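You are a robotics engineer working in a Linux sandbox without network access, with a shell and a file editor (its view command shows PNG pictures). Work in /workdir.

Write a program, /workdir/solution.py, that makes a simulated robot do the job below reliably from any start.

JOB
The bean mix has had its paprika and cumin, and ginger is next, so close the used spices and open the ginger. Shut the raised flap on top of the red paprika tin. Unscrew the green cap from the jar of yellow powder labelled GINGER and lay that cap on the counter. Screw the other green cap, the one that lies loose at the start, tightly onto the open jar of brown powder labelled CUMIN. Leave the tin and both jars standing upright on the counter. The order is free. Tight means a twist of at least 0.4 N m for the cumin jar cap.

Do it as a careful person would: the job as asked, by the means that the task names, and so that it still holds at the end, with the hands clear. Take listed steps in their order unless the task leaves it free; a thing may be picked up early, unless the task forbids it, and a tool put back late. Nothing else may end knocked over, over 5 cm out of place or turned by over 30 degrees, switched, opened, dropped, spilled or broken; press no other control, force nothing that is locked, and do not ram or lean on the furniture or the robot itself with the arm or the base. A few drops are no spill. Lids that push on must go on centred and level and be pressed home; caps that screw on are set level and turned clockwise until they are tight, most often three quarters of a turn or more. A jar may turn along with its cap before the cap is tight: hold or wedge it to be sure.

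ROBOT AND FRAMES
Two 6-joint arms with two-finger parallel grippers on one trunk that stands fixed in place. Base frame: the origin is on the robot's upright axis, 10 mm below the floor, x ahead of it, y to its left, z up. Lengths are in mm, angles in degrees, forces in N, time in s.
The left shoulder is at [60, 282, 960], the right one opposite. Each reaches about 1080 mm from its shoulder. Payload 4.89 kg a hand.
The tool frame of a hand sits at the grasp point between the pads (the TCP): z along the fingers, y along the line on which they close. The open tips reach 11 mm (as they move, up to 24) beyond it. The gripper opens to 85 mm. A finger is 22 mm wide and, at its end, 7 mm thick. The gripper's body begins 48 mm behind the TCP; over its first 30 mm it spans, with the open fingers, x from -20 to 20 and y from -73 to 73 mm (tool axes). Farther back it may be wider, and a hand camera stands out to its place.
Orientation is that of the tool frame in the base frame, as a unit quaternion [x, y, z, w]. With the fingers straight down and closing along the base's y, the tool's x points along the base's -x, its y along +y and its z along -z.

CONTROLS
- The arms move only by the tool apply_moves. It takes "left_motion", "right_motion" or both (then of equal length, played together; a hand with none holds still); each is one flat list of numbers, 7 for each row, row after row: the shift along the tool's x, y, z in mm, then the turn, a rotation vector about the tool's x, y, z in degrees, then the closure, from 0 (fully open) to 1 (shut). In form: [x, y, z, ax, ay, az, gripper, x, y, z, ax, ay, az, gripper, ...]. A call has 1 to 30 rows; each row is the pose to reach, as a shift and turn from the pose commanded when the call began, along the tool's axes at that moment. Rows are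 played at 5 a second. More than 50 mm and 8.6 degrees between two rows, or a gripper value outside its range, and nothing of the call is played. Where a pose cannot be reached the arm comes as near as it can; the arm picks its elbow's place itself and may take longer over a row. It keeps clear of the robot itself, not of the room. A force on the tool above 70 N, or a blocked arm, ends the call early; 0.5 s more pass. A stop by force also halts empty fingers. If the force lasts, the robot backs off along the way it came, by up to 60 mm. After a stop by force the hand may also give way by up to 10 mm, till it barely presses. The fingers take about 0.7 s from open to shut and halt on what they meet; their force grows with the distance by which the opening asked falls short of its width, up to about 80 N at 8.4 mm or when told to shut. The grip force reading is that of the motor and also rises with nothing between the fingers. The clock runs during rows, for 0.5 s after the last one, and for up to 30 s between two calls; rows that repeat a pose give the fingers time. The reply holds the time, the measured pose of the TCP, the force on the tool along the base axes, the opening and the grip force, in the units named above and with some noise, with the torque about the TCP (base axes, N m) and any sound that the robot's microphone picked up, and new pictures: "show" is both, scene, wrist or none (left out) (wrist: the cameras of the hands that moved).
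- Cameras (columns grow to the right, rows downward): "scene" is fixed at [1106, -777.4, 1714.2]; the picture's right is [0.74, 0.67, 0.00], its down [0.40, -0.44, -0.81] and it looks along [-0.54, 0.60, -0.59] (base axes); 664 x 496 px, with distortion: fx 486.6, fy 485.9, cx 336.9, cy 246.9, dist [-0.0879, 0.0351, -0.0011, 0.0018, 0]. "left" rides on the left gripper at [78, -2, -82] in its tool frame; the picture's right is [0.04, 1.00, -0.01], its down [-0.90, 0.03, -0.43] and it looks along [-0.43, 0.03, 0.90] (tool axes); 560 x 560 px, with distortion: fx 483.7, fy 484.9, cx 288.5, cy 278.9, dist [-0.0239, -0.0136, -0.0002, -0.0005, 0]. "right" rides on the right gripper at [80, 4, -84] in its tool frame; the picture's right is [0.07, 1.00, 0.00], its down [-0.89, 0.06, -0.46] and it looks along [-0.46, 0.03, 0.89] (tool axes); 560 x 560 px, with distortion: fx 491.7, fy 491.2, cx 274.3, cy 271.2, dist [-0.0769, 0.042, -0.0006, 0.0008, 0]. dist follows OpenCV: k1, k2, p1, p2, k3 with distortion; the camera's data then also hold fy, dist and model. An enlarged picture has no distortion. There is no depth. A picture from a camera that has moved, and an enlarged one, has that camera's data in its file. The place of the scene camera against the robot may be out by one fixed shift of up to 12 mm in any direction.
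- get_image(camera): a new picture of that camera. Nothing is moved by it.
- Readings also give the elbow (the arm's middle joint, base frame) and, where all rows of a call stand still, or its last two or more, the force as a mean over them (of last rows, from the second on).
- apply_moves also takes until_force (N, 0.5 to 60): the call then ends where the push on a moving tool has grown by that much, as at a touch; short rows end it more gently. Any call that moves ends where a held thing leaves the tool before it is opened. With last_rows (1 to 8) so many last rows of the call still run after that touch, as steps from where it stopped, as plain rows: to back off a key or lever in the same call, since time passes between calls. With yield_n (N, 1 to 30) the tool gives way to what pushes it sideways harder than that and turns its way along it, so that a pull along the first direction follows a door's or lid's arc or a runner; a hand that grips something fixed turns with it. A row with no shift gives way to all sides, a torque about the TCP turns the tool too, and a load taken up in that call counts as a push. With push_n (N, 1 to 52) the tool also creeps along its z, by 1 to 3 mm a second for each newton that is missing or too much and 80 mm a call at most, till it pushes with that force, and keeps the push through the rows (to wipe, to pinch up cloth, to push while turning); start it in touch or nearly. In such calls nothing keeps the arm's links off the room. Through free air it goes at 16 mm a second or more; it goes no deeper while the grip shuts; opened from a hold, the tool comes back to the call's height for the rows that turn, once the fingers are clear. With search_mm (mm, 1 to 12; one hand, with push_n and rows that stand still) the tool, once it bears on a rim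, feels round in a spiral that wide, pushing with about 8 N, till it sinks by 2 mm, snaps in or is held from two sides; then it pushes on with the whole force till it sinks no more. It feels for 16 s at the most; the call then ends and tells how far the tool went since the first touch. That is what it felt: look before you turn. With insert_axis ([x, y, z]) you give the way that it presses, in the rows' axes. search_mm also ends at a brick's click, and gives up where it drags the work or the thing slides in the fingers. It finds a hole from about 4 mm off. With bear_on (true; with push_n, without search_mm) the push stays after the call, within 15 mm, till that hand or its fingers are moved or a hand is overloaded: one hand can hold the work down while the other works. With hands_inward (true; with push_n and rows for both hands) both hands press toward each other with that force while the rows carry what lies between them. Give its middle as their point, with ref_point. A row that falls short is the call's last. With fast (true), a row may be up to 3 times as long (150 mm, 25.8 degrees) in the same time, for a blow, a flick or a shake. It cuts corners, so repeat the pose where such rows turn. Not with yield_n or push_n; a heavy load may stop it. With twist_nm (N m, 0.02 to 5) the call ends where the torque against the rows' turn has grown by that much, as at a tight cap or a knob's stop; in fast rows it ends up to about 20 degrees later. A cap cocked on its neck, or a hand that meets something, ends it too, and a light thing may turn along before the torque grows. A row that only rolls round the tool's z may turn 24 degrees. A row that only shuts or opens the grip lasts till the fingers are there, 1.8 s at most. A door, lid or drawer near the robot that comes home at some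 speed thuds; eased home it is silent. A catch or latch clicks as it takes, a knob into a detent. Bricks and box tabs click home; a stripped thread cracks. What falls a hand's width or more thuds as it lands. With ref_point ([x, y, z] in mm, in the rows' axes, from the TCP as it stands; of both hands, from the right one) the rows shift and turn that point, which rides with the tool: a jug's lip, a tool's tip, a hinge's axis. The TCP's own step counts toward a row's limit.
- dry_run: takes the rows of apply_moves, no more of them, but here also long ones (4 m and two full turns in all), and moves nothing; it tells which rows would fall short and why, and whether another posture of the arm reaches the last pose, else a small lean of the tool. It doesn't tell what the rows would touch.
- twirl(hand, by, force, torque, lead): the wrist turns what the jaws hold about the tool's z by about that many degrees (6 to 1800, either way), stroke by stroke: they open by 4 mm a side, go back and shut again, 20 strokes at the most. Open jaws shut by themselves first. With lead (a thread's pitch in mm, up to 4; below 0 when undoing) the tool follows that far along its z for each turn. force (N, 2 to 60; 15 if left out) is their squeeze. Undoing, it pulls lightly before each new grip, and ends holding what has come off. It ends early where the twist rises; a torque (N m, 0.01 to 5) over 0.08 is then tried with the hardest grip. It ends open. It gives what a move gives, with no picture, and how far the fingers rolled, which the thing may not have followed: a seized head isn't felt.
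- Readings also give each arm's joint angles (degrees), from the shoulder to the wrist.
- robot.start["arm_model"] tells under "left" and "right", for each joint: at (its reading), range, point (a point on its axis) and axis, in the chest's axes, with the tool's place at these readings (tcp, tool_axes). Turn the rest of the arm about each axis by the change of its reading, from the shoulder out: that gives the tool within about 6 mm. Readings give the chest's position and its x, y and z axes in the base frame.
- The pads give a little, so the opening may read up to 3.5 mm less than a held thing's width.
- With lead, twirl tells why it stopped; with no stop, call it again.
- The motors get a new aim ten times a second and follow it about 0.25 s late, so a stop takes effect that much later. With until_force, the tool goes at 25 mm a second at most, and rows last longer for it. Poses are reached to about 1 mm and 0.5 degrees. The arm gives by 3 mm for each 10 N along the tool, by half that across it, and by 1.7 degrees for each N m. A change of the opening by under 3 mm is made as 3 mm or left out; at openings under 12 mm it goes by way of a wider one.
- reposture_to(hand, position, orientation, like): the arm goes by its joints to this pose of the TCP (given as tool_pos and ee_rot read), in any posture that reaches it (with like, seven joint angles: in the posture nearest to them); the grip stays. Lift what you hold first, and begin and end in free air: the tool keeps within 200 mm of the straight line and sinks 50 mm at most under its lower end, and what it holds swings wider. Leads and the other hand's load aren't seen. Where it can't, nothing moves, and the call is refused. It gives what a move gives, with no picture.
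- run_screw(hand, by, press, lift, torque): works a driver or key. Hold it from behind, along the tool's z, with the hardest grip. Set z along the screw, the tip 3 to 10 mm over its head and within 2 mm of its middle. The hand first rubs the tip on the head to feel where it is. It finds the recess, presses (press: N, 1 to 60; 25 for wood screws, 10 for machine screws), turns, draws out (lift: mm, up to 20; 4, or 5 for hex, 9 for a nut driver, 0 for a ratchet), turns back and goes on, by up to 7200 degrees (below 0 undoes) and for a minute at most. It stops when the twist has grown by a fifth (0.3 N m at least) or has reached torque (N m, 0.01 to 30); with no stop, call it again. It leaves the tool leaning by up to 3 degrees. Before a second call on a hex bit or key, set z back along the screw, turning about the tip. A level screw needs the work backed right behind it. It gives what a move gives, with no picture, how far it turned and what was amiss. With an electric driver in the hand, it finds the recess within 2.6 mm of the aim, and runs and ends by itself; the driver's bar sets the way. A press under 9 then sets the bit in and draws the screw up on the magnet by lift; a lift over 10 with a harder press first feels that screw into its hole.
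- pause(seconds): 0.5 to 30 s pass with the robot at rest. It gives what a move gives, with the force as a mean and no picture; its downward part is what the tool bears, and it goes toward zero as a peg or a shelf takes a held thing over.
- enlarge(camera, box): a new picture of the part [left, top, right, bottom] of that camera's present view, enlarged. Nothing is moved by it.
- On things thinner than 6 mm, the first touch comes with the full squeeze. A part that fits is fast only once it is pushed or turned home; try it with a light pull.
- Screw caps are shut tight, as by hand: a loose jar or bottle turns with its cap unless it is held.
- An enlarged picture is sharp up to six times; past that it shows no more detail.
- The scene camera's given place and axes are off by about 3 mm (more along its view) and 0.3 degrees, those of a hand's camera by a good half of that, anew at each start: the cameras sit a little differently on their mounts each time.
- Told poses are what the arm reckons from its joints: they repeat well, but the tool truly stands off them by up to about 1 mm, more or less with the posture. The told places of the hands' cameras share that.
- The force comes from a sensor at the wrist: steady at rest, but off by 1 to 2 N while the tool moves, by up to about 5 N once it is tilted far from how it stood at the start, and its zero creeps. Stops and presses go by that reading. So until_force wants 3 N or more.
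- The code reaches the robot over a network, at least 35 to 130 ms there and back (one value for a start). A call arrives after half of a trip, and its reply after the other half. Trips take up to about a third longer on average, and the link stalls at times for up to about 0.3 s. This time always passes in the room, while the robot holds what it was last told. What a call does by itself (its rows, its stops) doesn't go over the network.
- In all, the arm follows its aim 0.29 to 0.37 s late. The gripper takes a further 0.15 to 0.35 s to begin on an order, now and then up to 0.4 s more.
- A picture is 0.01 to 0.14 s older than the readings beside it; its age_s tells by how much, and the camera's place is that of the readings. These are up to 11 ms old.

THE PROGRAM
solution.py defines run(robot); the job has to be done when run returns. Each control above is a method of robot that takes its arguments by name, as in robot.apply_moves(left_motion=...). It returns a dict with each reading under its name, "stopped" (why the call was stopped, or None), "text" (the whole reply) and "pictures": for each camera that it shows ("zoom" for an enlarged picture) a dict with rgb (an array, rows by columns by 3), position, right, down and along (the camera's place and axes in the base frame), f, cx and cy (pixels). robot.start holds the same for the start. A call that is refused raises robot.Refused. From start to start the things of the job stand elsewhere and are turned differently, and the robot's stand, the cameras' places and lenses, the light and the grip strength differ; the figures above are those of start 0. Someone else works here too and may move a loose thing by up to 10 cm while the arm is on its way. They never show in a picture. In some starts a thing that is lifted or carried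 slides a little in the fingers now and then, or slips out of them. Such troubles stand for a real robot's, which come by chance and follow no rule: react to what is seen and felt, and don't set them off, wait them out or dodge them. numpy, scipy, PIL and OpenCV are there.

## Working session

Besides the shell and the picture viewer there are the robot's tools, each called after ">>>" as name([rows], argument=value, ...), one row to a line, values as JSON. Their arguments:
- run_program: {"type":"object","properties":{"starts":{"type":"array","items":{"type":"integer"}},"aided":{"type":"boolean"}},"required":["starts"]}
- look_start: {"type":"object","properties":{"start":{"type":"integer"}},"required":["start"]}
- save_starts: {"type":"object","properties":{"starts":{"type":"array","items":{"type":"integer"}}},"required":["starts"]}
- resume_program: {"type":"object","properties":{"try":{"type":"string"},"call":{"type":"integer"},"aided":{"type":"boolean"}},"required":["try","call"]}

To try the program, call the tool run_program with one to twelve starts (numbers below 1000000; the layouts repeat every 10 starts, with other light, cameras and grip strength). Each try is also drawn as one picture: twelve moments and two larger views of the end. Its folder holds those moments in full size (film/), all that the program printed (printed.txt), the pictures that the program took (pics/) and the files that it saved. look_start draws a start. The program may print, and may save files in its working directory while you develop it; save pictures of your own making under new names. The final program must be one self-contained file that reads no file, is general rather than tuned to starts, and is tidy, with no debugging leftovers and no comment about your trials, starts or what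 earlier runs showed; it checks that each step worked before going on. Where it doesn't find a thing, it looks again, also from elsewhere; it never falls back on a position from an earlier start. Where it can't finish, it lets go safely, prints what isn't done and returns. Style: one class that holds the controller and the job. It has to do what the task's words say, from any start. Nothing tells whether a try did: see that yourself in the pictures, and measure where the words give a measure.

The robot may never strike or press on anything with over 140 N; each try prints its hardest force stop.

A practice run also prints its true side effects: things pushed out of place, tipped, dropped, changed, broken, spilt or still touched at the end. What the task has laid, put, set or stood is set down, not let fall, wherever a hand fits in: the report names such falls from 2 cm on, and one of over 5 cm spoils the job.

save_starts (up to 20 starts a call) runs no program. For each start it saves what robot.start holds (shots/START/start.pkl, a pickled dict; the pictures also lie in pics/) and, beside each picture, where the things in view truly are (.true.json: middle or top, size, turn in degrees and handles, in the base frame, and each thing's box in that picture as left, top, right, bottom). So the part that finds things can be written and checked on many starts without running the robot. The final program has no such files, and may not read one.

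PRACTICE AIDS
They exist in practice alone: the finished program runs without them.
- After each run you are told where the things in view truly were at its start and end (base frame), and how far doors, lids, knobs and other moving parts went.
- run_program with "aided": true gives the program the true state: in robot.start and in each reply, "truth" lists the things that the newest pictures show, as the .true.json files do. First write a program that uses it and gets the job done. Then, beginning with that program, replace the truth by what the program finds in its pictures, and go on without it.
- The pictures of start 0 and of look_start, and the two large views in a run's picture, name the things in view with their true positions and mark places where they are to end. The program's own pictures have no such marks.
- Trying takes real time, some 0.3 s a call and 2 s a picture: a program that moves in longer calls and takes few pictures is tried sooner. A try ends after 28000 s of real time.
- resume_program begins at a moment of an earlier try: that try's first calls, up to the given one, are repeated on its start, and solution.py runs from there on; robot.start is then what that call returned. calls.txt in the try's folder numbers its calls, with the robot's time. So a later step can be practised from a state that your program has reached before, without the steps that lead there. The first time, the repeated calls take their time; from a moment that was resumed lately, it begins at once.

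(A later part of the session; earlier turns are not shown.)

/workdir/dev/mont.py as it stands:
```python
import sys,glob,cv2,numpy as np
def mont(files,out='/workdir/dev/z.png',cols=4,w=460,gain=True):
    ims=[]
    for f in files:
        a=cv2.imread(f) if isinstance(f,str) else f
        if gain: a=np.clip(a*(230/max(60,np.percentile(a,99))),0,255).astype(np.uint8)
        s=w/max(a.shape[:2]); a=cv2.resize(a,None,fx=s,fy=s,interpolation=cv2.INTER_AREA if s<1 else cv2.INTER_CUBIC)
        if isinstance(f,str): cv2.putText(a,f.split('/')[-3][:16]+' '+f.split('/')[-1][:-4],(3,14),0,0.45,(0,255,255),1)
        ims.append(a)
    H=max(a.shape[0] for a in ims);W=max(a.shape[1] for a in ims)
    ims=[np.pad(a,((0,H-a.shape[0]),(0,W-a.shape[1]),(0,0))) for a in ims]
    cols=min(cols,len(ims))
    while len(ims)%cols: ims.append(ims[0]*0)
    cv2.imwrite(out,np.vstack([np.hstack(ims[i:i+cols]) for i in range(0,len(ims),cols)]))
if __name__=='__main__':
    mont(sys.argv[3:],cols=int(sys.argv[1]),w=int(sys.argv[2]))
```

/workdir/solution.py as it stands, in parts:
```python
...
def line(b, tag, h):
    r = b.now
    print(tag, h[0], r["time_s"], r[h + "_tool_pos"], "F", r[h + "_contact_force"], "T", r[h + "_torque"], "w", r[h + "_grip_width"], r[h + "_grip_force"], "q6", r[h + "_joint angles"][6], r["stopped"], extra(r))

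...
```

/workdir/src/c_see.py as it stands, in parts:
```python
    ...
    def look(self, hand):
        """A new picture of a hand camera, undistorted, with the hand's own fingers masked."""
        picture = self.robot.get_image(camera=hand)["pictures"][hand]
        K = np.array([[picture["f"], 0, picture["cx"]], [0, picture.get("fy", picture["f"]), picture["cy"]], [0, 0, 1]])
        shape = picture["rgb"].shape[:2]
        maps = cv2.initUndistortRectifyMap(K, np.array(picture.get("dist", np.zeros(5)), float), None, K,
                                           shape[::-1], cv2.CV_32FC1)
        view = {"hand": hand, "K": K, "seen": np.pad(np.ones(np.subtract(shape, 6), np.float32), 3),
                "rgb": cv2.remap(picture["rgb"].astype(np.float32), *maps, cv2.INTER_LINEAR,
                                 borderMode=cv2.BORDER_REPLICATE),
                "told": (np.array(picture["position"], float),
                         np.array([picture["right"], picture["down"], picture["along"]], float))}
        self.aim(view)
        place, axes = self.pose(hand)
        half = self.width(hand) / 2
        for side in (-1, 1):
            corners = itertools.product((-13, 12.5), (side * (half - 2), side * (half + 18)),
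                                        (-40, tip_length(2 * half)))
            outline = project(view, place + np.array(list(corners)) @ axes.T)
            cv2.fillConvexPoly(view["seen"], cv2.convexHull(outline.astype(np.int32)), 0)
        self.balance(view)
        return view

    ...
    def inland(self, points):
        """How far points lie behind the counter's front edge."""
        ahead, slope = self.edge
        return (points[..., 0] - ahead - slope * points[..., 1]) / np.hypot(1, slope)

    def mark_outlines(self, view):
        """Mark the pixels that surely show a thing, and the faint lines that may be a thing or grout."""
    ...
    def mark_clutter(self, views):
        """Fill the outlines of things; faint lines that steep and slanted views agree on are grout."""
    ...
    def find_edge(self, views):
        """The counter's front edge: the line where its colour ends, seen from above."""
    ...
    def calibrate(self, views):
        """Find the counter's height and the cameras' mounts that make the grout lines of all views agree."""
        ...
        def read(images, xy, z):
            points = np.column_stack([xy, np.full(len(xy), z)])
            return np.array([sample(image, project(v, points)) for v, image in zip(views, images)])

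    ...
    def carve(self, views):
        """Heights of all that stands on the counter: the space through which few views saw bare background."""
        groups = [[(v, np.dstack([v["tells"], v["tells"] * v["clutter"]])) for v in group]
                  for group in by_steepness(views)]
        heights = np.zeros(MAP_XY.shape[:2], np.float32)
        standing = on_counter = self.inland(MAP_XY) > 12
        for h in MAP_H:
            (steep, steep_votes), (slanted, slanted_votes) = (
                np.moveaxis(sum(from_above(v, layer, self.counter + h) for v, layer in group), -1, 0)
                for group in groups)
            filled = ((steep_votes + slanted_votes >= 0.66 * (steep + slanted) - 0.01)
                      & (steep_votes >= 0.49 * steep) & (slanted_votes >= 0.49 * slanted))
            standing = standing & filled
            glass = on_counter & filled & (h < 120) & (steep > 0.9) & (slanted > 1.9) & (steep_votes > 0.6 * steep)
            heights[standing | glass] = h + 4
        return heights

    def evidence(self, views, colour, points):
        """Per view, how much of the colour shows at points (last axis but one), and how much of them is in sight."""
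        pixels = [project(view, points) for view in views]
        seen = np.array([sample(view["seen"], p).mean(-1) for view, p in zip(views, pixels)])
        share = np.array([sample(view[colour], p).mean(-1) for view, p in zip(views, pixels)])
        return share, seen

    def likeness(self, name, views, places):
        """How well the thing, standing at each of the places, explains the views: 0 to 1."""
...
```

View /workdir/dev/z.png

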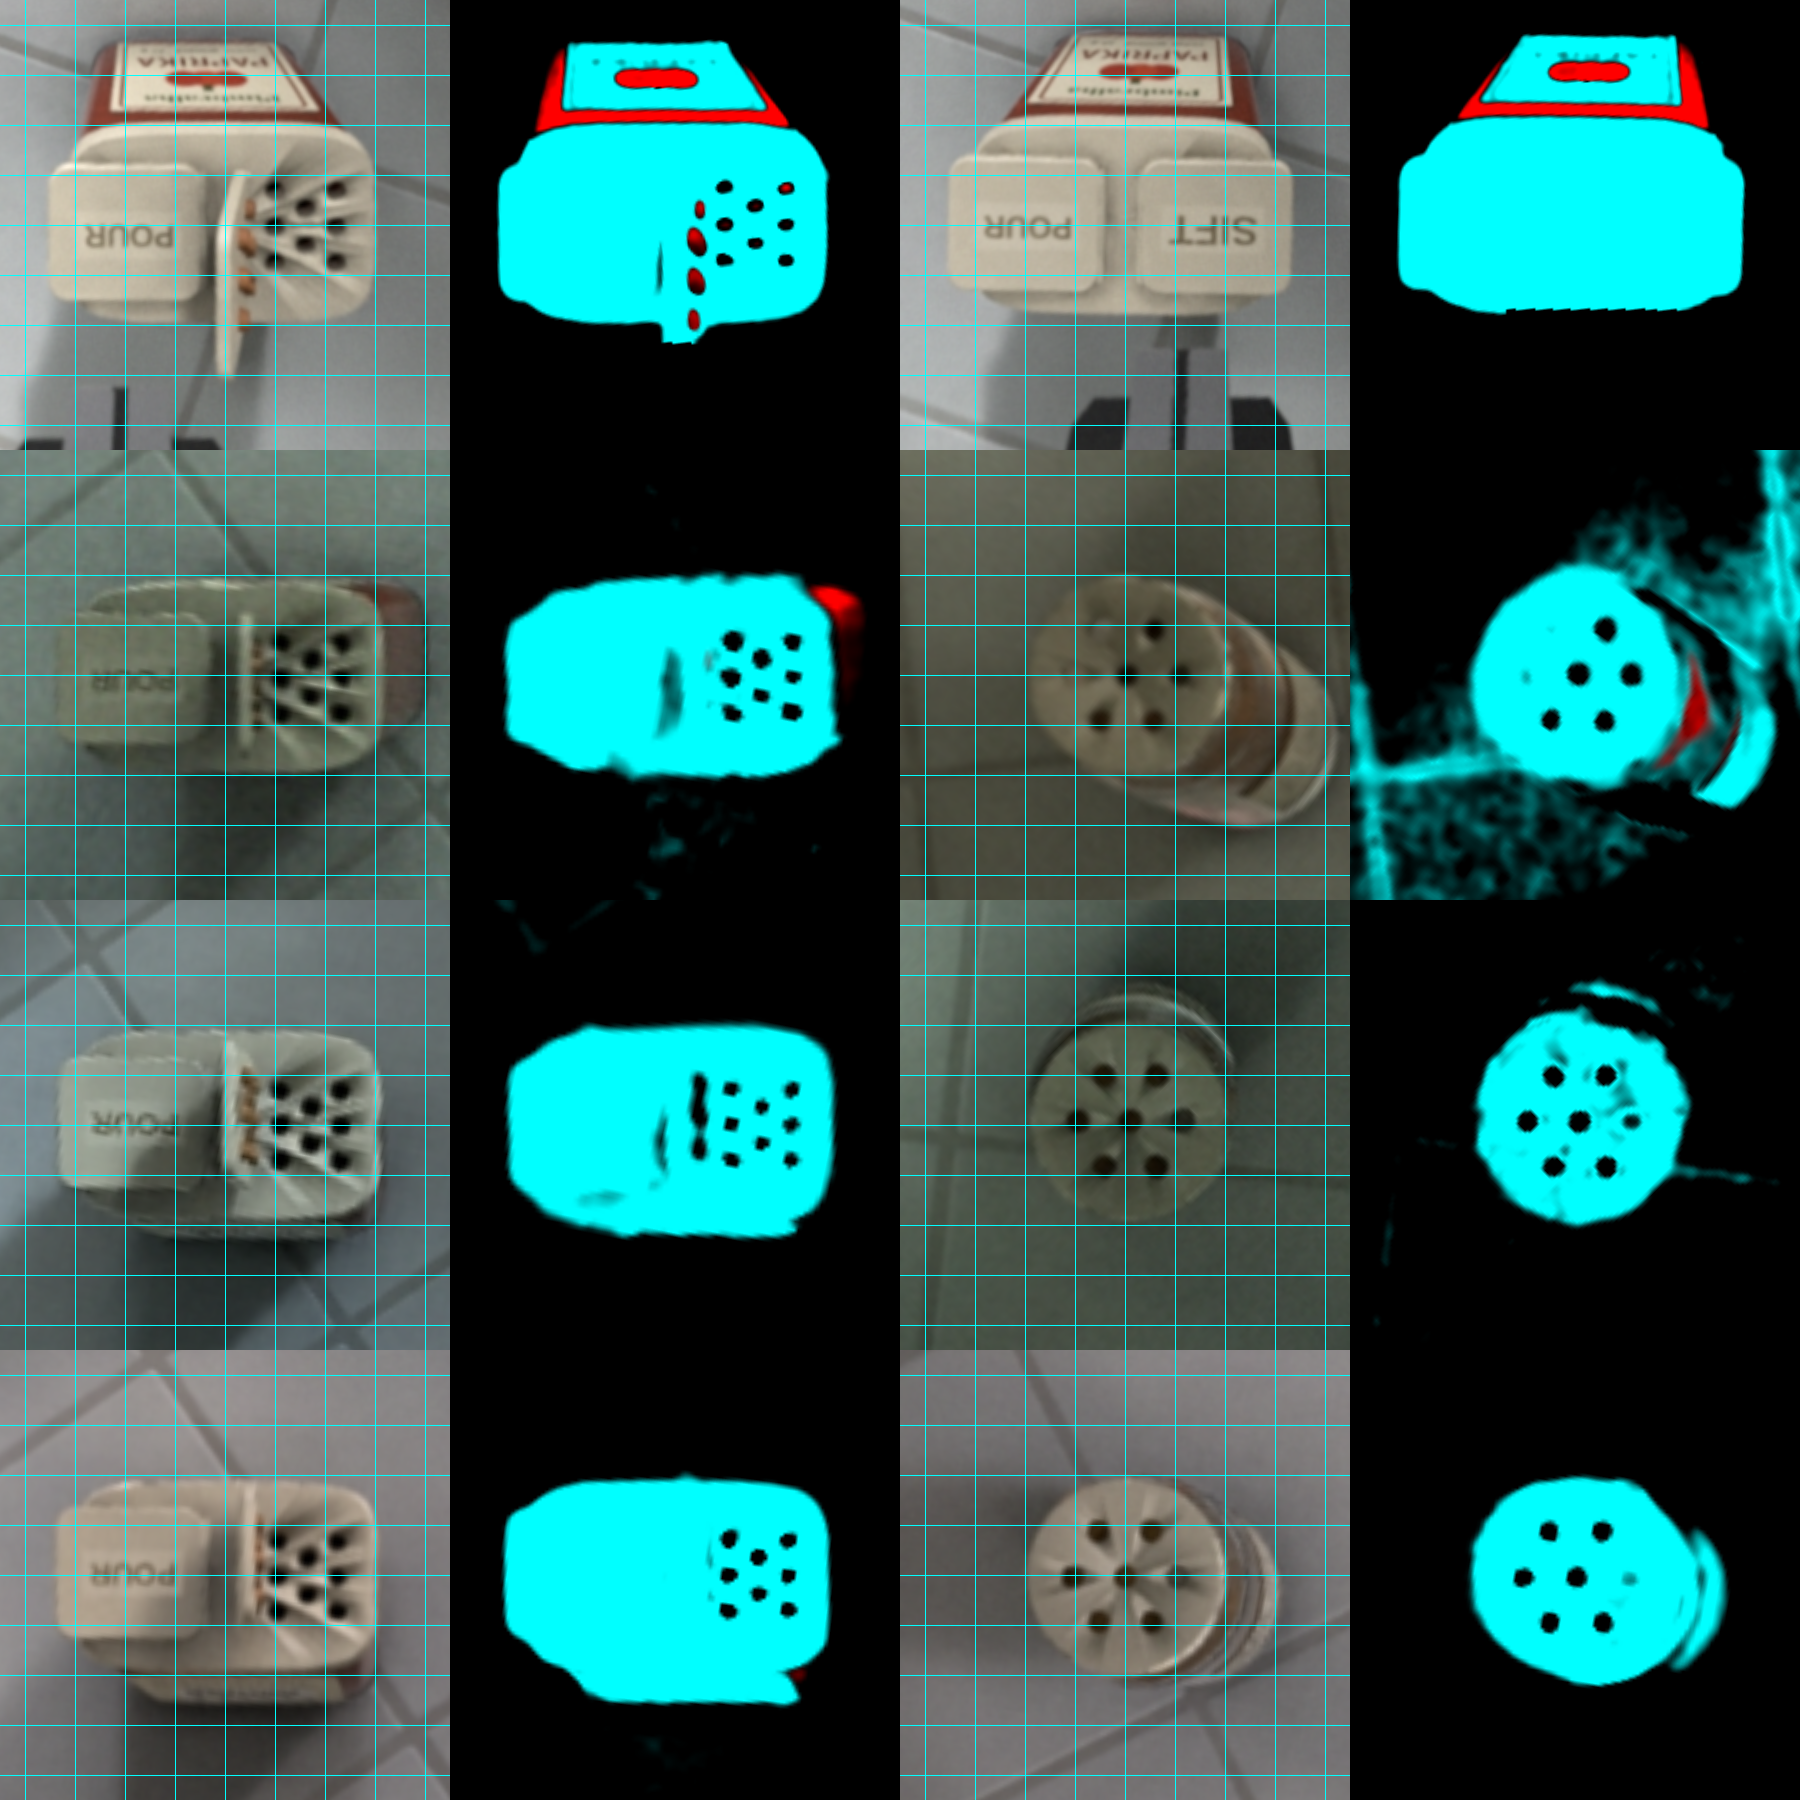

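```bash
cd /workdir
cat > src/a_head.py <<'EOF'
"""Shut the paprika tin, close the cumin jar and open the ginger jar.

The hand cameras map the counter from many sides. One hand then holds a jar from the side while
the other turns its cap from above; a thing that stands out of reach for that is moved first.
Lengths are in mm, angles in degrees, places in the base frame.
"""
import itertools

import cv2
import numpy as np
from scipy import ndimage
from scipy.spatial.distance import cdist
from scipy.spatial.transform import Rotation

HANDS = ("left", "right")
OTHER = {"left": "right", "right": "left"}
MIRROR = {"left": np.array([1.0, 1.0, 1.0]), "right": np.array([1.0, -1.0, 1.0])}
UP = np.array([0.0, 0.0, 1.0])
LEVEL = np.array([1.0, 1.0, 0.0])

# The left arm; the right one is its mirror image.
ARM_FOOT = np.array([60.0, 420.0, 960.0])
UPPER_ARM, FOREARM, WRIST_OFFSET, WRIST_DROP, TOOL_LENGTH = 425.0, 392.0, 134.2, 100.0, 242.1
JOINT_RANGE = np.array([[-120, 120], [-85, 105], [15, 158], [-60, 267], [-165, 165], [-168, 168]])
MOUNT_PLAY = np.array([1.7, 1.7, 2.5, 0.17, 0.17, 0.17])

# Poses of the left hand in free air: x, y, z, azimuth, pitch, roll.
REST = {1: (480, 400, 1260, -10, 80, 180), -1: (570, 300, 1200, -15, 10, 0)}
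SURVEY = (
    ((520, 110, 1380, -5, 73, 180), (520, 380, 1380, -12, 73, 180)),
    ((690, 540, 1265, -10, 88, 180), (690, 400, 1265, -10, 88, 180),
     (680, 240, 1265, 0, 88, 180), (660, 80, 1265, 0, 87, 180)),
    ((800, 90, 1265, -45, 59, 0), (830, 230, 1265, -40, 60, 0),
     (850, 370, 1265, -35, 62, 0), (850, 520, 1265, -30, 62, 0)),
)

# The mapped part of the counter: cell centres ahead, to the left and above its top.
CELL, LAYER = 4.0, 8.0
MAP_X = np.arange(560.0, 1240.0, CELL)
MAP_Y = np.arange(-680.0, 680.0, CELL)
MAP_H = np.arange(LAYER / 2, 420.0, LAYER)
MAP_XY = np.stack(np.meshgrid(MAP_X, MAP_Y, indexing="ij"), axis=-1)
TALLEST = 320.0

# What the tops of the things look like, in nominal sizes; the true ones are measured.
RING = np.array([[np.cos(a), np.sin(a), 0.0] for a in np.radians(np.arange(0, 360, 15))])
TIN_SIDE = [[34.5, 0, 0], [34.5, 8, 0], [31, 13.5, 0], [20, 18.5, 0], [12, 18.5, 0],
            [0, 18.5, 0], [-12, 18.5, 0], [-20, 18.5, 0], [-31, 13.5, 0], [-34.5, 8, 0]]
TIN_HOLES = [[x, y, 0] for x in (10, 22.3) for y in (-7.2, 0, 7.2)] + [[16.2, -3.6, 0], [16.2, 3.6, 0]]
LIDS = {
    "cap": {"colour": "green", "rim": 23 * RING, "depth": 15.5, "holes": np.zeros((0, 3))},
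    "sifter": {"colour": "cream", "rim": 19.5 * RING, "depth": 1.5, "holes": np.vstack([[0, 0, 0], 10.5 * RING[::4]])},
    "tin": {"colour": "cream", "rim": np.vstack([TIN_SIDE, np.negative(TIN_SIDE)]), "depth": 7.0,
            "holes": np.array(TIN_HOLES)},
}
JAR_RADIUS, JAR_HEIGHT, CAP_HEIGHT, TIN_HEIGHT = 23.0, 101.0, 15.5, 85.0
CAP_SEATED, CAP_TIGHT = 6.3, 3.2  # a cap's top over the jar's: resting on the thread, and screwed home


# ---------------------------------------------------------------------------------- geometry

def unit(v):
    return v / np.maximum(np.linalg.norm(v, axis=-1, keepdims=True), 1e-9)


def dot(a, b):
    return (a * b).sum(-1)


def heading(azimuth):
    a = np.radians(azimuth)
    return np.stack([np.cos(a), np.sin(a), np.zeros_like(a)], axis=-1)


def azimuth_of(v):
    return np.degrees(np.arctan2(v[..., 1], v[..., 0]))


def span(v):
    """Length of a vector as seen from above."""
    return np.hypot(v[..., 0], v[..., 1])


def tool_axes(azimuth, pitch, roll=0.0):
    """Tool frames with the fingers toward azimuth, pitched down; at roll 0 the camera is on top."""
    azimuth, pitch, roll = np.broadcast_arrays(azimuth, pitch, roll)
    p, r = np.radians(pitch)[..., None], np.radians(roll)[..., None]
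    z = heading(azimuth) * np.cos(p) - UP * np.sin(p)
    top = heading(azimuth) * np.sin(p) + UP * np.cos(p)
    x = top * np.cos(r) + np.cross(z, top) * np.sin(r)
    return np.stack([x, np.cross(z, x), z], axis=-1)


def ramp(value, zero, one):
    return np.clip((value - zero) / (one - zero), 0.0, 1.0)


def combinations(*values):
    return np.array(list(itertools.product(*values)), float)


# ---------------------------------------------------------------------------------- the arms

def tip_length(opening):
    """How far the fingertips reach beyond the TCP."""
    return np.interp(opening, [0, 20, 46, 62, 85], [23.8, 24.0, 21.6, 18.4, 11.0])


def joints_for(hand, place, axes, wrist=1):
    """Joint angles for tool poses, with the wrist upright (1) or turned over (-1); NaN out of reach."""
    x, z = axes[..., 0] * MIRROR[hand], axes[..., 2] * MIRROR[hand]
    centre = place * MIRROR[hand] - TOOL_LENGTH * z - ARM_FOOT
    swing = np.radians(azimuth_of(centre)) + np.arcsin(WRIST_OFFSET / np.maximum(span(centre), WRIST_OFFSET))
    ahead = heading(np.degrees(swing))
    across = np.cross(UP, ahead)
    drop = wrist * unit(np.cross(z, across))
    out, high = dot(centre - WRIST_DROP * drop, ahead), (centre - WRIST_DROP * drop)[..., 2]
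    elbow = np.arccos(np.clip((out ** 2 + high ** 2 - UPPER_ARM ** 2 - FOREARM ** 2) / (2 * UPPER_ARM * FOREARM), -1, 1))
    shoulder = np.arctan2(out, high) - np.arctan2(FOREARM * np.sin(elbow), UPPER_ARM + FOREARM * np.cos(elbow))
    bend = (shoulder + elbow + np.arctan2(drop[..., 2], dot(drop, ahead)) + 1.33) % (2 * np.pi) - 1.33
    joints = np.degrees(np.stack([-swing, shoulder, elbow, bend, wrist * np.arccos(np.clip(-dot(z, across), -1, 1)),
                                  np.arctan2(dot(np.cross(drop, x), z), -dot(drop, x))], axis=-1))
    usable = ((joints > JOINT_RANGE[:, 0]) & (joints < JOINT_RANGE[:, 1])).all(-1) & (np.abs(joints[..., 4]) > 15)
    return np.where(usable[..., None], joints, np.nan)


def free_air_joints(hand, pose, wrist=1):
    """Joint angles for one of the listed poses, mirrored for the right hand."""
    return joints_for(hand, pose[:3] * MIRROR[hand], tool_axes(pose[3] * MIRROR[hand][1], *pose[4:]), wrist)


def arm_at(hand, joints):
    """The tool's place and axes at these joint angles, and points along the forearm and wrist."""
    swing, shoulder, elbow, bend, turn, roll = np.moveaxis(np.radians(joints)[..., None], -2, 0)
    ahead = heading(-np.degrees(swing[..., 0]))
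    across = np.cross(UP, ahead)
    upper, fore, drop = (ahead * np.sin(a) + UP * np.cos(a)
                         for a in (shoulder, shoulder + elbow, shoulder + elbow - bend + np.pi / 2))
    z = np.cross(across, drop) * np.sin(turn) - across * np.cos(turn)
    x = np.cross(z, drop) * np.sin(roll) - drop * np.cos(roll)
    knuckle = ARM_FOOT + UPPER_ARM * upper + FOREARM * fore
    centre = knuckle - WRIST_OFFSET * across + WRIST_DROP * drop
    links = ([knuckle - d * fore for d in (50, 110, 170, 230)] + [knuckle - d * across for d in (-12, 40, 90)]
             + [centre - d * drop for d in (55, 115)] + [centre + d * z for d in (-15, 40)])
    x, z = x * MIRROR[hand], z * MIRROR[hand]
    return (centre * MIRROR[hand] + TOOL_LENGTH * z, np.stack([x, np.cross(z, x), z], axis=-1),
            np.stack(links, axis=-2) * MIRROR[hand])


def arm_balls(hand, joints, opening):
    """Centres and radii of balls that cover the fingers, hand, camera, wrist and forearm."""
    half, tip = opening / 2, tip_length(opening)
    finger = [[x, half + 6, tip - d, 7.5] for x in (-5, 5) for d in (6, 18, 30)]
    finger += [[0, half + 12, tip - 44, 15], [0, 36 + half / 2, -42, 16], [0, 50, -66, 17], [0, 28, -82, 22]]
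    body = [[0, 0, -68, 22], [-40, 0, -100, 20], [80, 0, -96, 20], [52, 0, -108, 18], [0, 0, -125, 39], [0, 0, -160, 41]]
    balls = np.vstack([finger, np.multiply(finger, [1, -1, 1, 1]), body])
    place, axes, links = arm_at(hand, joints)
    centres = place[..., None, :] + balls[:, :3] @ np.swapaxes(axes, -1, -2)
    return np.concatenate([centres, links], axis=-2), np.append(balls[:, 3], np.full(links.shape[-2], 45.0))


# ---------------------------------------------------------------------------------- pictures

def blur(image, sigma):
    return cv2.GaussianBlur(image, (0, 0), sigma)


def disc(radius):
    return cv2.getStructuringElement(cv2.MORPH_ELLIPSE, (2 * int(radius) + 1,) * 2)


def bridged(mask, reach):
    """The mask with gaps narrower than twice the reach closed and its hollows filled."""
    grown = cv2.distanceTransform((~np.pad(mask, reach + 1)).astype(np.uint8), cv2.DIST_L2, 5) <= reach
    shrunk = cv2.distanceTransform(ndimage.binary_fill_holes(grown).astype(np.uint8), cv2.DIST_L2, 5) > reach
    return mask | shrunk[reach + 1:-reach - 1, reach + 1:-reach - 1]


def by_steepness(views):
    """The views that look straight down, and the slanted ones."""
    return [v for v in views if v["axes"][2, 2] < -0.97], [v for v in views if v["axes"][2, 2] >= -0.97]


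def project(view, points):
    q = (points - view["eye"]) @ (view["K"] @ view["axes"]).T
    return np.clip(q[..., :2] / np.maximum(q[..., 2:], 1e-3), -9999, 9999)


def blot(view, image, points):
    """Clear what the convex body with these corners covers in a picture."""
    cv2.fillConvexPoly(image, cv2.convexHull(project(view, points).astype(np.int32)), 0)


def sample(image, pixels):
    """Values of a picture at pixel places of any shape; zero outside it."""
    flat = np.clip(pixels.reshape(-1, 2), -9, 9999).astype(np.float32)
    grid = np.pad(flat, ((0, 512 - len(flat) % 512), (0, 0))).reshape(-1, 512, 2)
    values = cv2.remap(image, grid, None, cv2.INTER_LINEAR).reshape((-1,) + image.shape[2:])
    return values[:len(flat)].reshape(pixels.shape[:-1] + image.shape[2:])


def from_above(view, image, z):
    """A picture drawn onto the map, as if all it shows lay at height z."""
    cells = np.array([[0, CELL, MAP_X[0]], [CELL, 0, MAP_Y[0]], [0, 0, z]])
    cells[:, 2] -= view["eye"]
    return cv2.warpPerspective(image, view["K"] @ view["axes"] @ cells, (len(MAP_Y), len(MAP_X)),
                               flags=cv2.INTER_LINEAR | cv2.WARP_INVERSE_MAP)


def ground_points(view, z):
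    """Where each pixel's ray meets the level z."""
    rows, cols = np.indices(view["seen"].shape)
    rays = np.stack([cols, rows, np.ones_like(rows)], -1) @ np.linalg.inv(view["K"] @ view["axes"]).T
    return view["eye"] + rays * ((z - view["eye"][2]) / np.minimum(rays[..., 2:], -1e-3))


def colour_classes(tone):
    """How much each pixel looks like each material, from its tone against the counter's."""
    light, redness, warmth = np.moveaxis(tone, -1, 0)
    chroma = np.hypot(redness, warmth)
    hue = np.degrees(np.arctan2(warmth, redness))
    return {
        "green": ramp(hue, 92, 104) * ramp(hue, 150, 135) * ramp(chroma, 0.08, 0.17) * ramp(light, -0.25, -0.55),
        "yellow": ramp(hue, 56, 64) * ramp(hue, 92, 84) * ramp(chroma, 0.14, 0.26) * ramp(light, -1.2, -0.8),
        "brown": ramp(hue, 38, 46) * ramp(hue, 72, 64) * ramp(chroma, 0.14, 0.26) * ramp(light, -0.1, -0.4),
        "red": ramp(hue, 5, 15) * ramp(hue, 46, 38) * ramp(chroma, 0.2, 0.35),
        "cream": (ramp(hue, 25, 42) * ramp(hue, 92, 78) * ramp(chroma, 0.04, 0.075) * ramp(chroma, 0.3, 0.22)
                  * ramp(light, -0.75, -0.45)),
    }


def lid_evidence(lid, view, poses):
    """For a lid at poses (x, y, z, yaw, scale): how well its colour, rim and holes show, and how much is in sight."""
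    along = heading(poses[:, 3])
    frames = np.stack([along, np.cross(UP, along), np.broadcast_to(UP, along.shape)], 1) * poses[:, 4, None, None]
    centres = poses[:, None, :3]
    outward = unit(np.cross(np.roll(lid["rim"], -1, 0) - np.roll(lid["rim"], 1, 0), UP)) @ frames
    rim = centres + lid["rim"] @ frames
    rim[..., 2] -= lid["depth"] * poses[:, 4:] * (dot(view["eye"] - rim, outward) > 0)
    on_rim = project(view, rim)
    step = project(view, rim + outward) - on_rim
    seen = sample(view["seen"], on_rim)
    inside = (sample(view[lid["colour"]], on_rim - 3 * step) + sample(view[lid["colour"]], on_rim - 7 * step)) / 2
    outside = sample(view[lid["colour"]], on_rim + 5 * step)
    jump = (sample(view["tone"], on_rim + 0.9 * step) - sample(view["tone"], on_rim - 0.9 * step)) * [0.5, 1.5, 1.5]
    jump = np.sqrt(dot(jump, jump))
    holes = sample(view["spots"], project(view, centres + lid["holes"] @ frames)).sum(-1) / max(len(lid["holes"]), 1)
    return np.stack([(seen * inside * (1 - 0.5 * outside)).mean(-1), (seen * inside * jump / (jump + 0.2)).mean(-1),
                     holes, seen.mean(-1)], axis=-1)


def fit_lid(kind, views, pose, spread):
    """The pose near the given one at which a lid best explains the views, and its evidence there."""
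    views = [v for v in views if sample(v["seen"], project(v, pose[:3])) > 0.5]
    for view in views:
        pixels_per_mm = view["K"][0, 0] / np.linalg.norm(pose[:3] - view["eye"])
        light = view["tone"][..., 0]
        dents = cv2.morphologyEx(light, cv2.MORPH_BLACKHAT, disc(3 * pixels_per_mm + 1))
        dents = blur(dents / (dents + 0.3), 0.7 * pixels_per_mm)
        view["spots"] = (dents - blur(dents, 3 * pixels_per_mm)) * view["seen"]
    chance = np.random.default_rng(0)
    spread, best = np.array(spread, float), pose[None]
    for narrowing in 0.55 ** np.arange(9):
        poses = best[chance.integers(len(best), size=1500)] + chance.normal(size=(1500, 5)) * spread * narrowing
        poses[::2, 3] += 180 * (spread[3] >= 90)
        poses = np.vstack([best, poses])
        totals = sum((lid_evidence(LIDS[kind], view, poses) for view in views), np.zeros((len(poses), 4)))
        evidence = totals[:, :3] / np.maximum(totals[:, 3:], 0.7 * len(views) + 1e-3)
        strain = (((poses - pose) / np.maximum(spread, 1e-6))[:, [0, 1, 2, 4]] ** 2).sum(-1)
        ranks = np.argsort(0.004 * strain - evidence @ [0.5, 1.0, 1.0])
        best = poses[ranks[:25]]
    return best[0], evidence[ranks[0]]


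EOF
python - <<'EOF'
s=open('src/c_see.py').read()
s=s.replace('''            corners = itertools.product((-13, 12.5), (side * (half - 2), side * (half + 18)),
                                        (-40, tip_length(2 * half)))
            outline = project(view, place + np.array(list(corners)) @ axes.T)
            cv2.fillConvexPoly(view["seen"], cv2.convexHull(outline.astype(np.int32)), 0)
''','''            finger = combinations((-13, 12.5), (side * (half - 2), side * (half + 18)), (-40, tip_length(2 * half)))
            blot(view, view["seen"], place + finger @ axes.T)
''')
s=s[:s.index('    def evidence(')]
s=s.replace("for h in MAP_H:","for h in MAP_H[MAP_H < TALLEST]:").replace("= h + 4","= h + LAYER / 2")
s+='''    def likeness(self, views, feet):
        """For each thing and each lid that it may show, how well it explains the views when standing at the feet."""
        def share(colour, offsets, group=views):
            pixels = [project(view, feet[:, None] + offsets) for view in group]
            shown, seen = (sum(sample(v[key], p).mean(-1) for v, p in zip(group, pixels)) for key in (colour, "seen"))
            return shown / (seen + 0.15)

        def cap(height):
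            return share("green", height * UP + np.vstack([19 * around, 8 * around[::3]])) - share("green", height * UP + 36 * around)

        slanted, around = by_steepness(views)[1], RING[::2]
        yellow, brown, red = (share(c, np.arange(8.0, 72, 4)[:, None] * UP, slanted) for c in ("yellow", "brown", "red"))
        jars = {"ginger": ramp(yellow - 0.5 * brown, 0.0, 0.1),
                "cumin": ramp(brown - red - yellow - share("brown", 55 * UP + 55 * around, slanted), 0.0, 0.15)}
        tops = {"cap": cap(JAR_HEIGHT + CAP_TIGHT),
                "sifter": share("cream", JAR_HEIGHT * UP + 17 * around) - 0.5 * share("cream", JAR_HEIGHT * UP + 30 * around)}
        scores = {(name, kind): jars[name] * tops[kind] for name in jars for kind in tops}
        scores["cap", "cap"] = cap(CAP_HEIGHT)
        body = (share("red", np.vstack([h * UP + 22 * around for h in (10, 30, 50)]), slanted)
                - share("red", 40 * UP + 70 * around, slanted))
        scores["tin", "tin"] = share("cream", TIN_HEIGHT * UP + np.vstack([15 * around, 7 * around[::3]])) * ramp(body, 0.02, 0.2)
        self.dbg = yellow, brown, red
        return scores
'''
open('src/c_see.py','w').write(s)
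EOF
cat > dev/t1.py <<'EOF'
import sys,glob,pickle,time,os; sys.path.insert(0,'dev')
from mont import mont
src=open('src/a_head.py').read()+'''
class J:
    def __init__(s):
        s.robot=s;s.mount={h:np.zeros(6) for h in HANDS};s.counter=900.;s.edge=(780.,0.);s.cast={}
    def get_image(s,camera): return {'pictures':{camera:s.s}}
    def pose(s,h): return np.array(s.s['read'][h+'_tool_pos']),Rotation.from_quat(s.s['read'][h+'_ee_rot']).as_matrix()
    def width(s,h): return s.s['read'][h+'_grip_width']
'''+open('src/c_see.py').read()
exec(compile(src,'src','exec'))
np.set_printoptions(precision=2,suppress=True,linewidth=200)
def load(d):
    j=J();V=[]
    for s in pickle.load(open(d+'/shots.pkl','rb')):
        j.s=s;V.append(j.look(s['cam']))
    j.find_edge(V)
    for v in V:j.mark_outlines(v)
    j.calibrate(V);j.find_edge(V)
    j.mark_clutter(V)
    return j,V,pickle.load(open(f'truth/{d[-1]}.pkl','rb'))
if __name__=='__main__':
  for d in sorted(glob.glob('runs/006_start*')):
    t=time.time();j,V,T=load(d);t0=time.time()-t
    xy=MAP_XY[(j.inland(MAP_XY)>5)&(MAP_XY[...,0]<1150)];feet=np.column_stack([xy,np.full(len(xy),j.counter)])
    t=time.time();S=j.likeness(V,feet)
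    print(d[-2:],round(j.counter-T['cumin jar']['foot_top_z'][0],1),round(t0,1),round(time.time()-t,1),{k:round(float(v.max()),2) for k,v in S.items()})
    for n,kind,k,h in (('cap','cap','cumin jar cap',15.5),('ginger','cap','ginger jar cap',104),('cumin','sifter','cumin jar',101),('tin','tin','paprika tin',85)):
        i=S[n,kind].argmax();t=time.time()
        p,e=fit_lid(kind,V,np.array([*(feet[i]+h*UP),0,1]),[10,10,2.5,90,.025] if n=='tin' else [3,3,2.5,90,.025])
        print('   ',n,p[:3]-[*T[k]['centre'][:2],T[k]['foot_top_z'][1]],round((p[3]-T[k]['yaw'])%360,1),round(p[4],3),e,round(time.time()-t,1),np.array([x[i] for x in j.dbg]))
EOF
python dev/t1.py
```

```text
20 -0.5 4.5 4.1 {('ginger', 'cap'): 0.97, ('ginger', 'sifter'): 0.4, ('cumin', 'cap'): 0.01, ('cumin', 'sifter'): 0.93, ('cap', 'cap'): 0.98, ('tin', 'tin'): 0.97}
    cap [-0.25  0.84 -1.03] 214.3 0.985 [0.99 0.54 0.  ] 0.5 [0. 0. 0.]
    ginger [-0.13  0.04 -0.67] 269.3 0.98 [0.99 0.6  0.  ] 0.4 [0.63 0.   0.  ]
    cumin [-0.69  0.02 -0.83] 301.6 1.03 [0.9  0.28 0.23] 0.4 [0.29 0.66 0.  ]
    tin [ 0.53  0.48 -0.12] 179.9 0.951 [0.86 0.31 0.2 ] 0.4 [0.02 0.01 0.61]
21 -1.1 4.1 3.8 {('ginger', 'cap'): 0.95, ('ginger', 'sifter'): 0.27, ('cumin', 'cap'): 0.0, ('cumin', 'sifter'): 0.96, ('cap', 'cap'): 0.97, ('tin', 'tin'): 0.91}
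    cap [ 0.55  0.41 -1.99] 280.7 0.979 [0.97 0.54 0.  ] 0.5 [0. 0. 0.]
    ginger [-0.45  0.83 -1.08] 92.7 0.978 [0.98 0.53 0.  ] 0.5 [0.64 0.05 0.  ]
    cumin [ 0.33  0.48 -1.71] 118.7 1.03 [0.94 0.28 0.22] 0.5 [0.04 0.69 0.  ]
    tin [-1.43  0.69 -0.7 ] 180.9 0.985 [0.81 0.28 0.24] 0.3 [0.   0.   0.77]
22 -1.3 4.0 4.1 {('ginger', 'cap'): 0.89, ('ginger', 'sifter'): 0.63, ('cumin', 'cap'): 0.0, ('cumin', 'sifter'): 0.93, ('cap', 'cap'): 0.97, ('tin', 'tin'): 0.92}
    cap [ 1.02  0.83 -1.02] 241.6 0.971 [0.97 0.48 0.  ] 0.5 [0. 0. 0.]
    ginger [ 0.58 -0.26 -0.96] 9.0 0.974 [0.91 0.51 0.  ] 0.4 [0.59 0.01 0.  ]
    cumin [-0.12  0.11 -1.29] 358.5 1.023 [0.89 0.27 0.2 ] 0.6 [0.2 0.8 0. ]
    tin [-0.39  0.32 -0.94] 180.6 0.982 [0.83 0.29 0.25] 0.3 [0.01 0.02 0.44]
23 1.9 3.9 3.4 {('ginger', 'cap'): 0.97, ('ginger', 'sifter'): 0.8, ('cumin', 'cap'): 0.24, ('cumin', 'sifter'): 0.91, ('cap', 'cap'): 0.99, ('tin', 'tin'): 0.98}
    cap [-0.34 -0.71  2.04] 202.7 0.98 [1.   0.56 0.  ] 0.6 [0. 0. 0.]
    ginger [-0.35 -0.51  1.67] 56.5 0.974 [0.97 0.55 0.  ] 0.4 [0.64 0.   0.  ]
    cumin [-1.17 -0.34  2.09] 178.7 1.028 [0.9  0.31 0.2 ] 0.5 [0.48 0.78 0.  ]
    tin [ 0.42 -0.67  2.21] 181.1 0.962 [0.8  0.25 0.18] 0.3 [0.01 0.   0.48]
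24 -0.2 3.8 3.5 {('ginger', 'cap'): 0.94, ('ginger', 'sifter'): 0.3, ('cumin', 'cap'): 0.05, ('cumin', 'sifter'): 0.93, ('cap', 'cap'): 0.82, ('tin', 'tin'): 0.92}
    cap [ 2.05 -0.88 -0.38] 22.5 0.977 [0.79 0.38 0.  ] 0.6 [0. 0. 0.]
    ginger [ 1.2  -0.47  0.  ] 243.0 0.963 [0.95 0.51 0.  ] 0.5 [0.58 0.11 0.  ]
    cumin [ 0.74 -0.32 -0.45] 360.0 1.028 [0.93 0.3  0.23] 0.5 [0.01 0.62 0.05]
    tin [ 1.05 -0.86  0.26] 181.2 0.984 [0.87 0.29 0.22] 0.4 [0.04 0.   0.34]
25 1.4 4.1 3.8 {('ginger', 'cap'): 0.96, ('ginger', 'sifter'): 0.16, ('cumin', 'cap'): 0.01, ('cumin', 'sifter'): 0.9, ('cap', 'cap'): 0.97, ('tin', 'tin'): 0.95}
    cap [ 0.07 -2.35  0.65] 243.1 0.973 [0.98 0.48 0.  ] 0.5 [0. 0. 0.]
    ginger [-1.49 -0.56  1.09] 253.5 0.964 [0.95 0.5  0.  ] 0.4 [0.59 0.02 0.  ]
    cumin [-1.53 -2.15  1.24] 118.8 1.019 [0.9  0.28 0.21] 0.5 [0.   0.68 0.  ]
    tin [-1.66 -0.1   2.61] 181.0 0.978 [0.83 0.26 0.13] 0.4 [0.01 0.   0.33]
26 -1.5 4.2 3.9 {('ginger', 'cap'): 0.89, ('ginger', 'sifter'): 0.26, ('cumin', 'cap'): 0.17, ('cumin', 'sifter'): 0.91, ('cap', 'cap'): 0.95, ('tin', 'tin'): 0.95}
    cap [ 0.45 -0.44 -1.51] 140.9 0.979 [0.96 0.52 0.  ] 0.4 [0. 0. 0.]
    ginger [ 0.82 -0.97 -0.97] 265.5 0.965 [0.85 0.49 0.  ] 0.5 [0.72 0.31 0.  ]
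    cumin [ 0.06 -0.74 -0.5 ] 59.5 1.027 [0.93 0.28 0.17] 0.5 [0.   0.58 0.01]
    tin [ 1.84 -0.73  0.11] 182.3 0.964 [0.81 0.26 0.17] 0.5 [0.   0.   0.28]
27 1.1 3.6 3.4 {('ginger', 'cap'): 0.98, ('ginger', 'sifter'): 0.17, ('cumin', 'cap'): 0.36, ('cumin', 'sifter'): 0.95, ('cap', 'cap'): 0.98, ('tin', 'tin'): 0.94}
    cap [ 0.25 -0.28  0.4 ] 197.7 0.974 [0.98 0.52 0.  ] 0.5 [0. 0. 0.]
    ginger [-0.06 -0.39  1.  ] 285.5 0.969 [0.97 0.55 0.  ] 0.5 [0.63 0.32 0.  ]
    cumin [-0.5  -0.81  0.98] 359.1 1.026 [0.94 0.27 0.17] 0.5 [0.   0.45 0.13]
    tin [-0.18  0.93  1.05] 180.9 0.988 [0.81 0.27 0.18] 0.3 [0.01 0.   0.44]
28 1.1 3.7 3.3 {('ginger', 'cap'): 0.95, ('ginger', 'sifter'): 0.29, ('cumin', 'cap'): 0.04, ('cumin', 'sifter'): 0.91, ('cap', 'cap'): 0.93, ('tin', 'tin'): 0.92}
    cap [-0.08 -0.19  0.1 ] 324.9 0.975 [0.93 0.48 0.  ] 0.5 [0. 0. 0.]
    ginger [-0.11  0.01  0.99] 126.5 0.972 [0.99 0.55 0.  ] 0.4 [0.67 0.03 0.  ]
    cumin [-0.73 -0.01  0.43] 240.0 1.026 [0.93 0.31 0.21] 0.5 [0.08 0.75 0.  ]
    tin [-1.44  0.57  1.86] 180.6 0.978 [0.87 0.27 0.2 ] 0.3 [0.04 0.   0.26]
29 2.2 3.7 3.5 {('ginger', 'cap'): 0.97, ('ginger', 'sifter'): 0.23, ('cumin', 'cap'): 0.02, ('cumin', 'sifter'): 0.91, ('cap', 'cap'): 0.97, ('tin', 'tin'): 0.9}
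    cap [-0.25 -0.87  1.09] 345.5 0.976 [0.99 0.53 0.  ] 0.5 [0. 0. 0.]
    ginger [-0.58 -1.06  2.36] 142.9 0.967 [0.97 0.53 0.  ] 0.4 [0.77 0.27 0.  ]
    cumin [-1.31 -1.16  1.62] 240.6 1.017 [0.91 0.3  0.24] 0.4 [0.01 0.66 0.02]
    tin [-0.33 -0.29  2.49] 181.0 0.982 [0.83 0.27 0.17] 0.3 [0.01 0.01 0.24]
```

```bash
cd /workdir && python - <<'EOF'
s=open('src/a_head.py').read()
s=s.replace('"rim": 23 * RING','"rim": 22.4 * RING').replace('"rim": 19.5 * RING','"rim": 20 * RING').replace('10.5 * RING[::4]','10.7 * RING[::4]')
s=s.replace('''CAP_SEATED, CAP_TIGHT = 6.3, 3.2  # a cap's top over the jar's: resting on the thread, and screwed home
''','''CAP_SEATED, CAP_TIGHT = 6.3, 3.2  # a cap's top over the jar's: resting on the thread, and screwed home
THREAD_PITCH = 4.0
TIGHT = 0.7  # N m, with a margin over the 0.4 asked for

# Ways to hold a jar: the fingers' pitch, their height on it and how the wrist is turned.
SIDE_GRIP, STEEP_GRIP = (10.0, 50.0, -1), (50.0, 66.0, 1)
GRIP_AZIMUTHS = np.arange(-84.0, 85.0, 7.0)
JAR_STANDOFF, JAR_OPENING = 85.0, 70.0
CAP_STANDOFF, CAP_OPENING = 45.0, 62.0
JAR_HOVER = 38.0  # the TCP over an open jar's top, where a held cap clears it
LEAST_ROOM = 3.0
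''')
s=s.replace('''def arm_balls(hand, joints, opening):
    """Centres and radii of balls that cover the fingers, hand, camera, wrist and forearm."""''','''def arm_balls(hand, joints, opening, with_cap=False):
    """Centres and radii of balls that cover the fingers, hand, camera, wrist and forearm."""''')
s=s.replace('''    balls = np.vstack([finger, np.multiply(finger, [1, -1, 1, 1]), body])
''','''    if with_cap:
        body += [[x, 0, 16, 10] for x in (-15, 0, 15)]
    balls = np.vstack([finger, np.multiply(finger, [1, -1, 1, 1]), body])
''')
s=s.replace('''# ---------------------------------------------------------------------------------- pictures
''','''def spaced(hand, route, step, count=None):
    """Joint angles along a route, so close that the tool goes at most a step and a row's turn between them."""
    dense = np.vstack([np.linspace(a, b, 25) for a, b in zip(route, route[1:])])
    places, axes, _ = arm_at(hand, dense)
    turns = np.degrees(np.linalg.norm(np.diff(axes, axis=0), axis=(1, 2)) / np.sqrt(2))
    rows = np.max([np.linalg.norm(np.diff(places, axis=0), axis=1) / step, turns / 7,
                   np.abs(np.diff(dense, axis=0)).max(1) / 9], axis=0)
    progress = np.append(0, np.cumsum(rows))
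    marks = np.linspace(0, progress[-1], (count or int(progress[-1]) + 1) + 1)
    return np.column_stack([np.interp(marks, progress, angles) for angles in dense.T])


def jar_grip_pose(feet, azimuth, grip):
    """The tool's place and axes when it holds a jar that stands at the feet."""
    axes = tool_axes(azimuth, grip[0])
    return feet + grip[1] * UP - 7 * axes[..., 2], axes


def toll(room):
    """What it costs to get this near to things, in mm of way."""
    return np.where(room > LEAST_ROOM, 400 * np.exp((LEAST_ROOM - np.maximum(room, 0)) / 7), np.inf)


def cheapest_path(first, passing, last):
    """Cost and cells of the cheapest way through a grid, given what it costs to begin, pass and end in each cell."""
    moves = combinations(*[(-1, 0, 1)] * 3).astype(int)
    lengths = 10 * np.linalg.norm(moves, axis=1)
    cost, before = first, None
    while not np.array_equal(cost, before):
        near = ndimage.grey_erosion(cost, structure=-lengths.reshape(3, 3, 3), mode="constant", cval=np.inf)
        cost, before = np.minimum(cost, near + passing), cost
    path = [np.unravel_index((cost + last).argmin(), cost.shape)]
    total, padded = (cost + last).min(), np.pad(cost, 1, constant_values=np.inf)
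    while np.isfinite(total) and cost[path[0]] < first[path[0]]:
        cells = path[0] + moves[lengths > 0]
        path.insert(0, tuple(cells[(padded[tuple(cells.T + 1)] + lengths[lengths > 0]).argmin()]))
    return total, np.array(path)


# ---------------------------------------------------------------------------------- pictures
''')
open('src/a_head.py','w').write(s)
s=open('src/c_see.py').read()
s=s.replace("        self.dbg = yellow, brown, red\n","").replace("ramp(yellow - 0.5 * brown, 0.0, 0.1)","ramp(yellow - brown, 0.0, 0.15)")
s+='''
    def find_things(self, views):
        """Place the jars, the tin and the loose cap, as far as the views show them."""
        cells = MAP_XY[(self.inland(MAP_XY) > 5) & (MAP_XY[..., 0] < 1150)]
        feet = np.column_stack([cells, np.full(len(cells), self.counter)])
        self.things = {}
        for (name, kind), scores in sorted(self.likeness(views, feet).items(), key=lambda item: -item[1].max()):
            for other in self.things.values():
                scores = scores * (span(feet - other["top"]) > 40)
            if name in self.things or scores.max() < 0.35:
                continue
            height = {"cap": CAP_HEIGHT, "tin": TIN_HEIGHT}.get(name, JAR_HEIGHT + CAP_TIGHT * (kind == "cap"))
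            doubt = 10 if name == "tin" else 3
            pose, (colour, rim, holes) = fit_lid(kind, views, np.append(feet[scores.argmax()] + height * UP, [0, 1]),
                                                 [doubt, doubt, 3, 90, 0.025])
            if colour > 0.45 and rim > 0.12:
                self.things[name] = {"lid": kind, "top": pose[:3], "yaw": pose[3], "scale": pose[4], "holes": holes}

    def map_clutter(self, views):
        """Note for all space over the counter how far it is from things that are no part of the job."""
        self.mark_clutter(views)
        known = np.zeros(MAP_XY.shape[:2], bool)
        for name in self.things:
            top, radius = self.bulk(name)
            known |= span(MAP_XY - top[:2]) < radius + 10
            outline = top + (radius + 4) * RING
            for view in views:
                blot(view, view["tells"], np.vstack([outline, outline * LEVEL + self.counter * UP]))
        heights = ndimage.grey_opening(self.carve(views) * ~known, size=3)
        heights[-1] = TALLEST
        self.gaps = ndimage.distance_transform_edt(MAP_H > heights[..., None], sampling=(CELL, CELL, LAYER))

    def survey(self, offset):
        """Look the counter over with both hands, from the listed poses shifted by an offset, and map it."""
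        views = []
        for row in SURVEY:
            for poses in zip(row, row[::-1]):
                self.swing({hand: [free_air_joints(hand, np.add(pose, [*offset, 0, 0, 0]))]
                            for hand, pose in zip(HANDS, poses)})
                views += [self.look(hand) for hand in HANDS]
        self.swing({hand: [free_air_joints(hand, REST[1])] for hand in HANDS})
        self.find_edge(views)
        for view in views:
            self.mark_outlines(view)
        self.calibrate(views)
        self.find_edge(views)
        self.find_things(views)
        self.map_clutter(views)

    def confirm(self, name, views):
        """Check in new views that a thing is where it was, with the lid it had; gives its top as they show it."""
        thing = self.things[name]
        expected = np.append(thing["top"], [thing["yaw"], thing["scale"]])
        pose, (colour, rim, _) = fit_lid(thing["lid"], views, expected, [2.5, 2.5, 1.5, 3 if name == "tin" else 90, 0.005])
        if colour < 0.5 or rim < 0.15 or np.linalg.norm(pose[:3] - thing["top"]) > 8:
            raise RuntimeError(f"the {name} is not as expected")
        return pose[:3]
'''
open('src/c_see.py','w').write(s)
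EOF
cat > src/b_ctl.py <<'EOF'
class SpiceJob:
    """The controller and the job. A step that goes wrong raises RuntimeError and is begun anew."""

    def __init__(self, robot):
        self.robot = robot
        self.now = robot.start
        self.heard = ""
        self.closure = {hand: 0.0 for hand in HANDS}
        self.lifted = {}  # hand: the name of the thing that it bears
        self.way_out = {}  # hand: how far it has to back off to be clear of its work
        self.mount = {hand: np.zeros(6) for hand in HANDS}
        self.cast = {}
        self.counter, self.edge = 900.0, (780.0, 0.0)  # only where the search for them begins
        self.things = {}
        self.gaps = None
        self.flap_pressed = self.cumin_tight = False

    # ------------------------------------------------------------------------------ moving

    def call(self, control, **arguments):
        """Use one of the robot's controls; gives the reason why it stopped early, if it did."""
        self.now = getattr(self.robot, control)(**arguments)
        self.heard += " ".join(line for line in self.now["text"].splitlines() if line.startswith("heard"))
        return self.now["stopped"]

    def pose(self, hand):
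        return np.array(self.now[hand + "_tool_pos"], float), Rotation.from_quat(self.now[hand + "_ee_rot"]).as_matrix()

    def joints(self, hand):
        return np.delete(np.array(self.now[hand + "_joint angles"], float), 2)

    def width(self, hand):
        return self.now[hand + "_grip_width"]

    def grips(self, hand):
        """Whether the fingers are shut on something as wide as a jar or its cap."""
        return self.closure[hand] == 1 and abs(self.width(hand) - 2 * JAR_RADIUS) < 6

    def play(self, rows, **options):
        """Play rows of shifts and turns, for each hand along its own axes."""
        motions = {hand + "_motion": np.column_stack([part, np.full(len(part), self.closure[hand])]).ravel().tolist()
                   for hand, part in rows.items()}
        return self.call("apply_moves", **motions, **options)

    def follow(self, paths, **options):
        """Lead hands through places and axes, one of each a row; gives the reason for an early stop."""
        for first in range(0, max(len(places) for places, _ in paths.values()), 24):
            rows = {}
            for hand, (places, axes) in paths.items():
                origin, frame = self.pose(hand)
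                turns = Rotation.from_matrix(frame.T @ axes[first:first + 24]).as_rotvec(degrees=True)
                rows[hand] = np.hstack([(places[first:first + 24] - origin) @ frame, turns])
            stopped = self.play(rows, **options)
            if stopped:
                return stopped
        return None

    def swing(self, routes, step=40.0):
        """Move arms through free air by way of the given joint angles."""
        routes = {hand: [self.joints(hand), *route] for hand, route in routes.items()}
        count = max(len(spaced(hand, route, step)) for hand, route in routes.items())
        stopped = self.follow({hand: arm_at(hand, spaced(hand, route, step, count)[1:])[:2]
                               for hand, route in routes.items()})
        missed = max(np.linalg.norm(self.pose(hand)[0] - arm_at(hand, route[-1])[0]) for hand, route in routes.items())
        if stopped or missed > 8:
            raise RuntimeError(stopped or "an arm fell short")

    def glide(self, hand, place, axes=None, step=8.0, **options):
        """Move a hand along a straight line; the axes, if given, differ little from its present ones."""
        origin, frame = self.pose(hand)
        count = int(np.linalg.norm(place - origin) / step) + 1
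        path = np.linspace(origin, place, count + 1)[1:], np.tile(frame if axes is None else axes, (count, 1, 1))
        return self.follow({hand: path}, **options)

    def reach_in(self, hand, place, axes):
        """Move the open fingers round a thing, ready to stop at a touch."""
        self.way_out[hand] = np.linalg.norm(place - self.pose(hand)[0])
        if self.glide(hand, place, axes, step=5.0, until_force=10):
            raise RuntimeError("the fingers met something")

    def touch_down(self, hand, depth, force=4.0):
        """Sink until the tool bears on something; gives the TCP's place at the touch, or None without one."""
        place, idle = self.pose(hand)[0], self.now[hand + "_contact_force"][2]
        stopped = self.glide(hand, place - depth * UP, step=1.2, until_force=force)
        push = self.now[hand + "_contact_force"][2] - idle
        return self.pose(hand)[0] if stopped or push > force else None

    def jaws(self, hand, opening):
        self.closure[hand] = 1 - opening / 85
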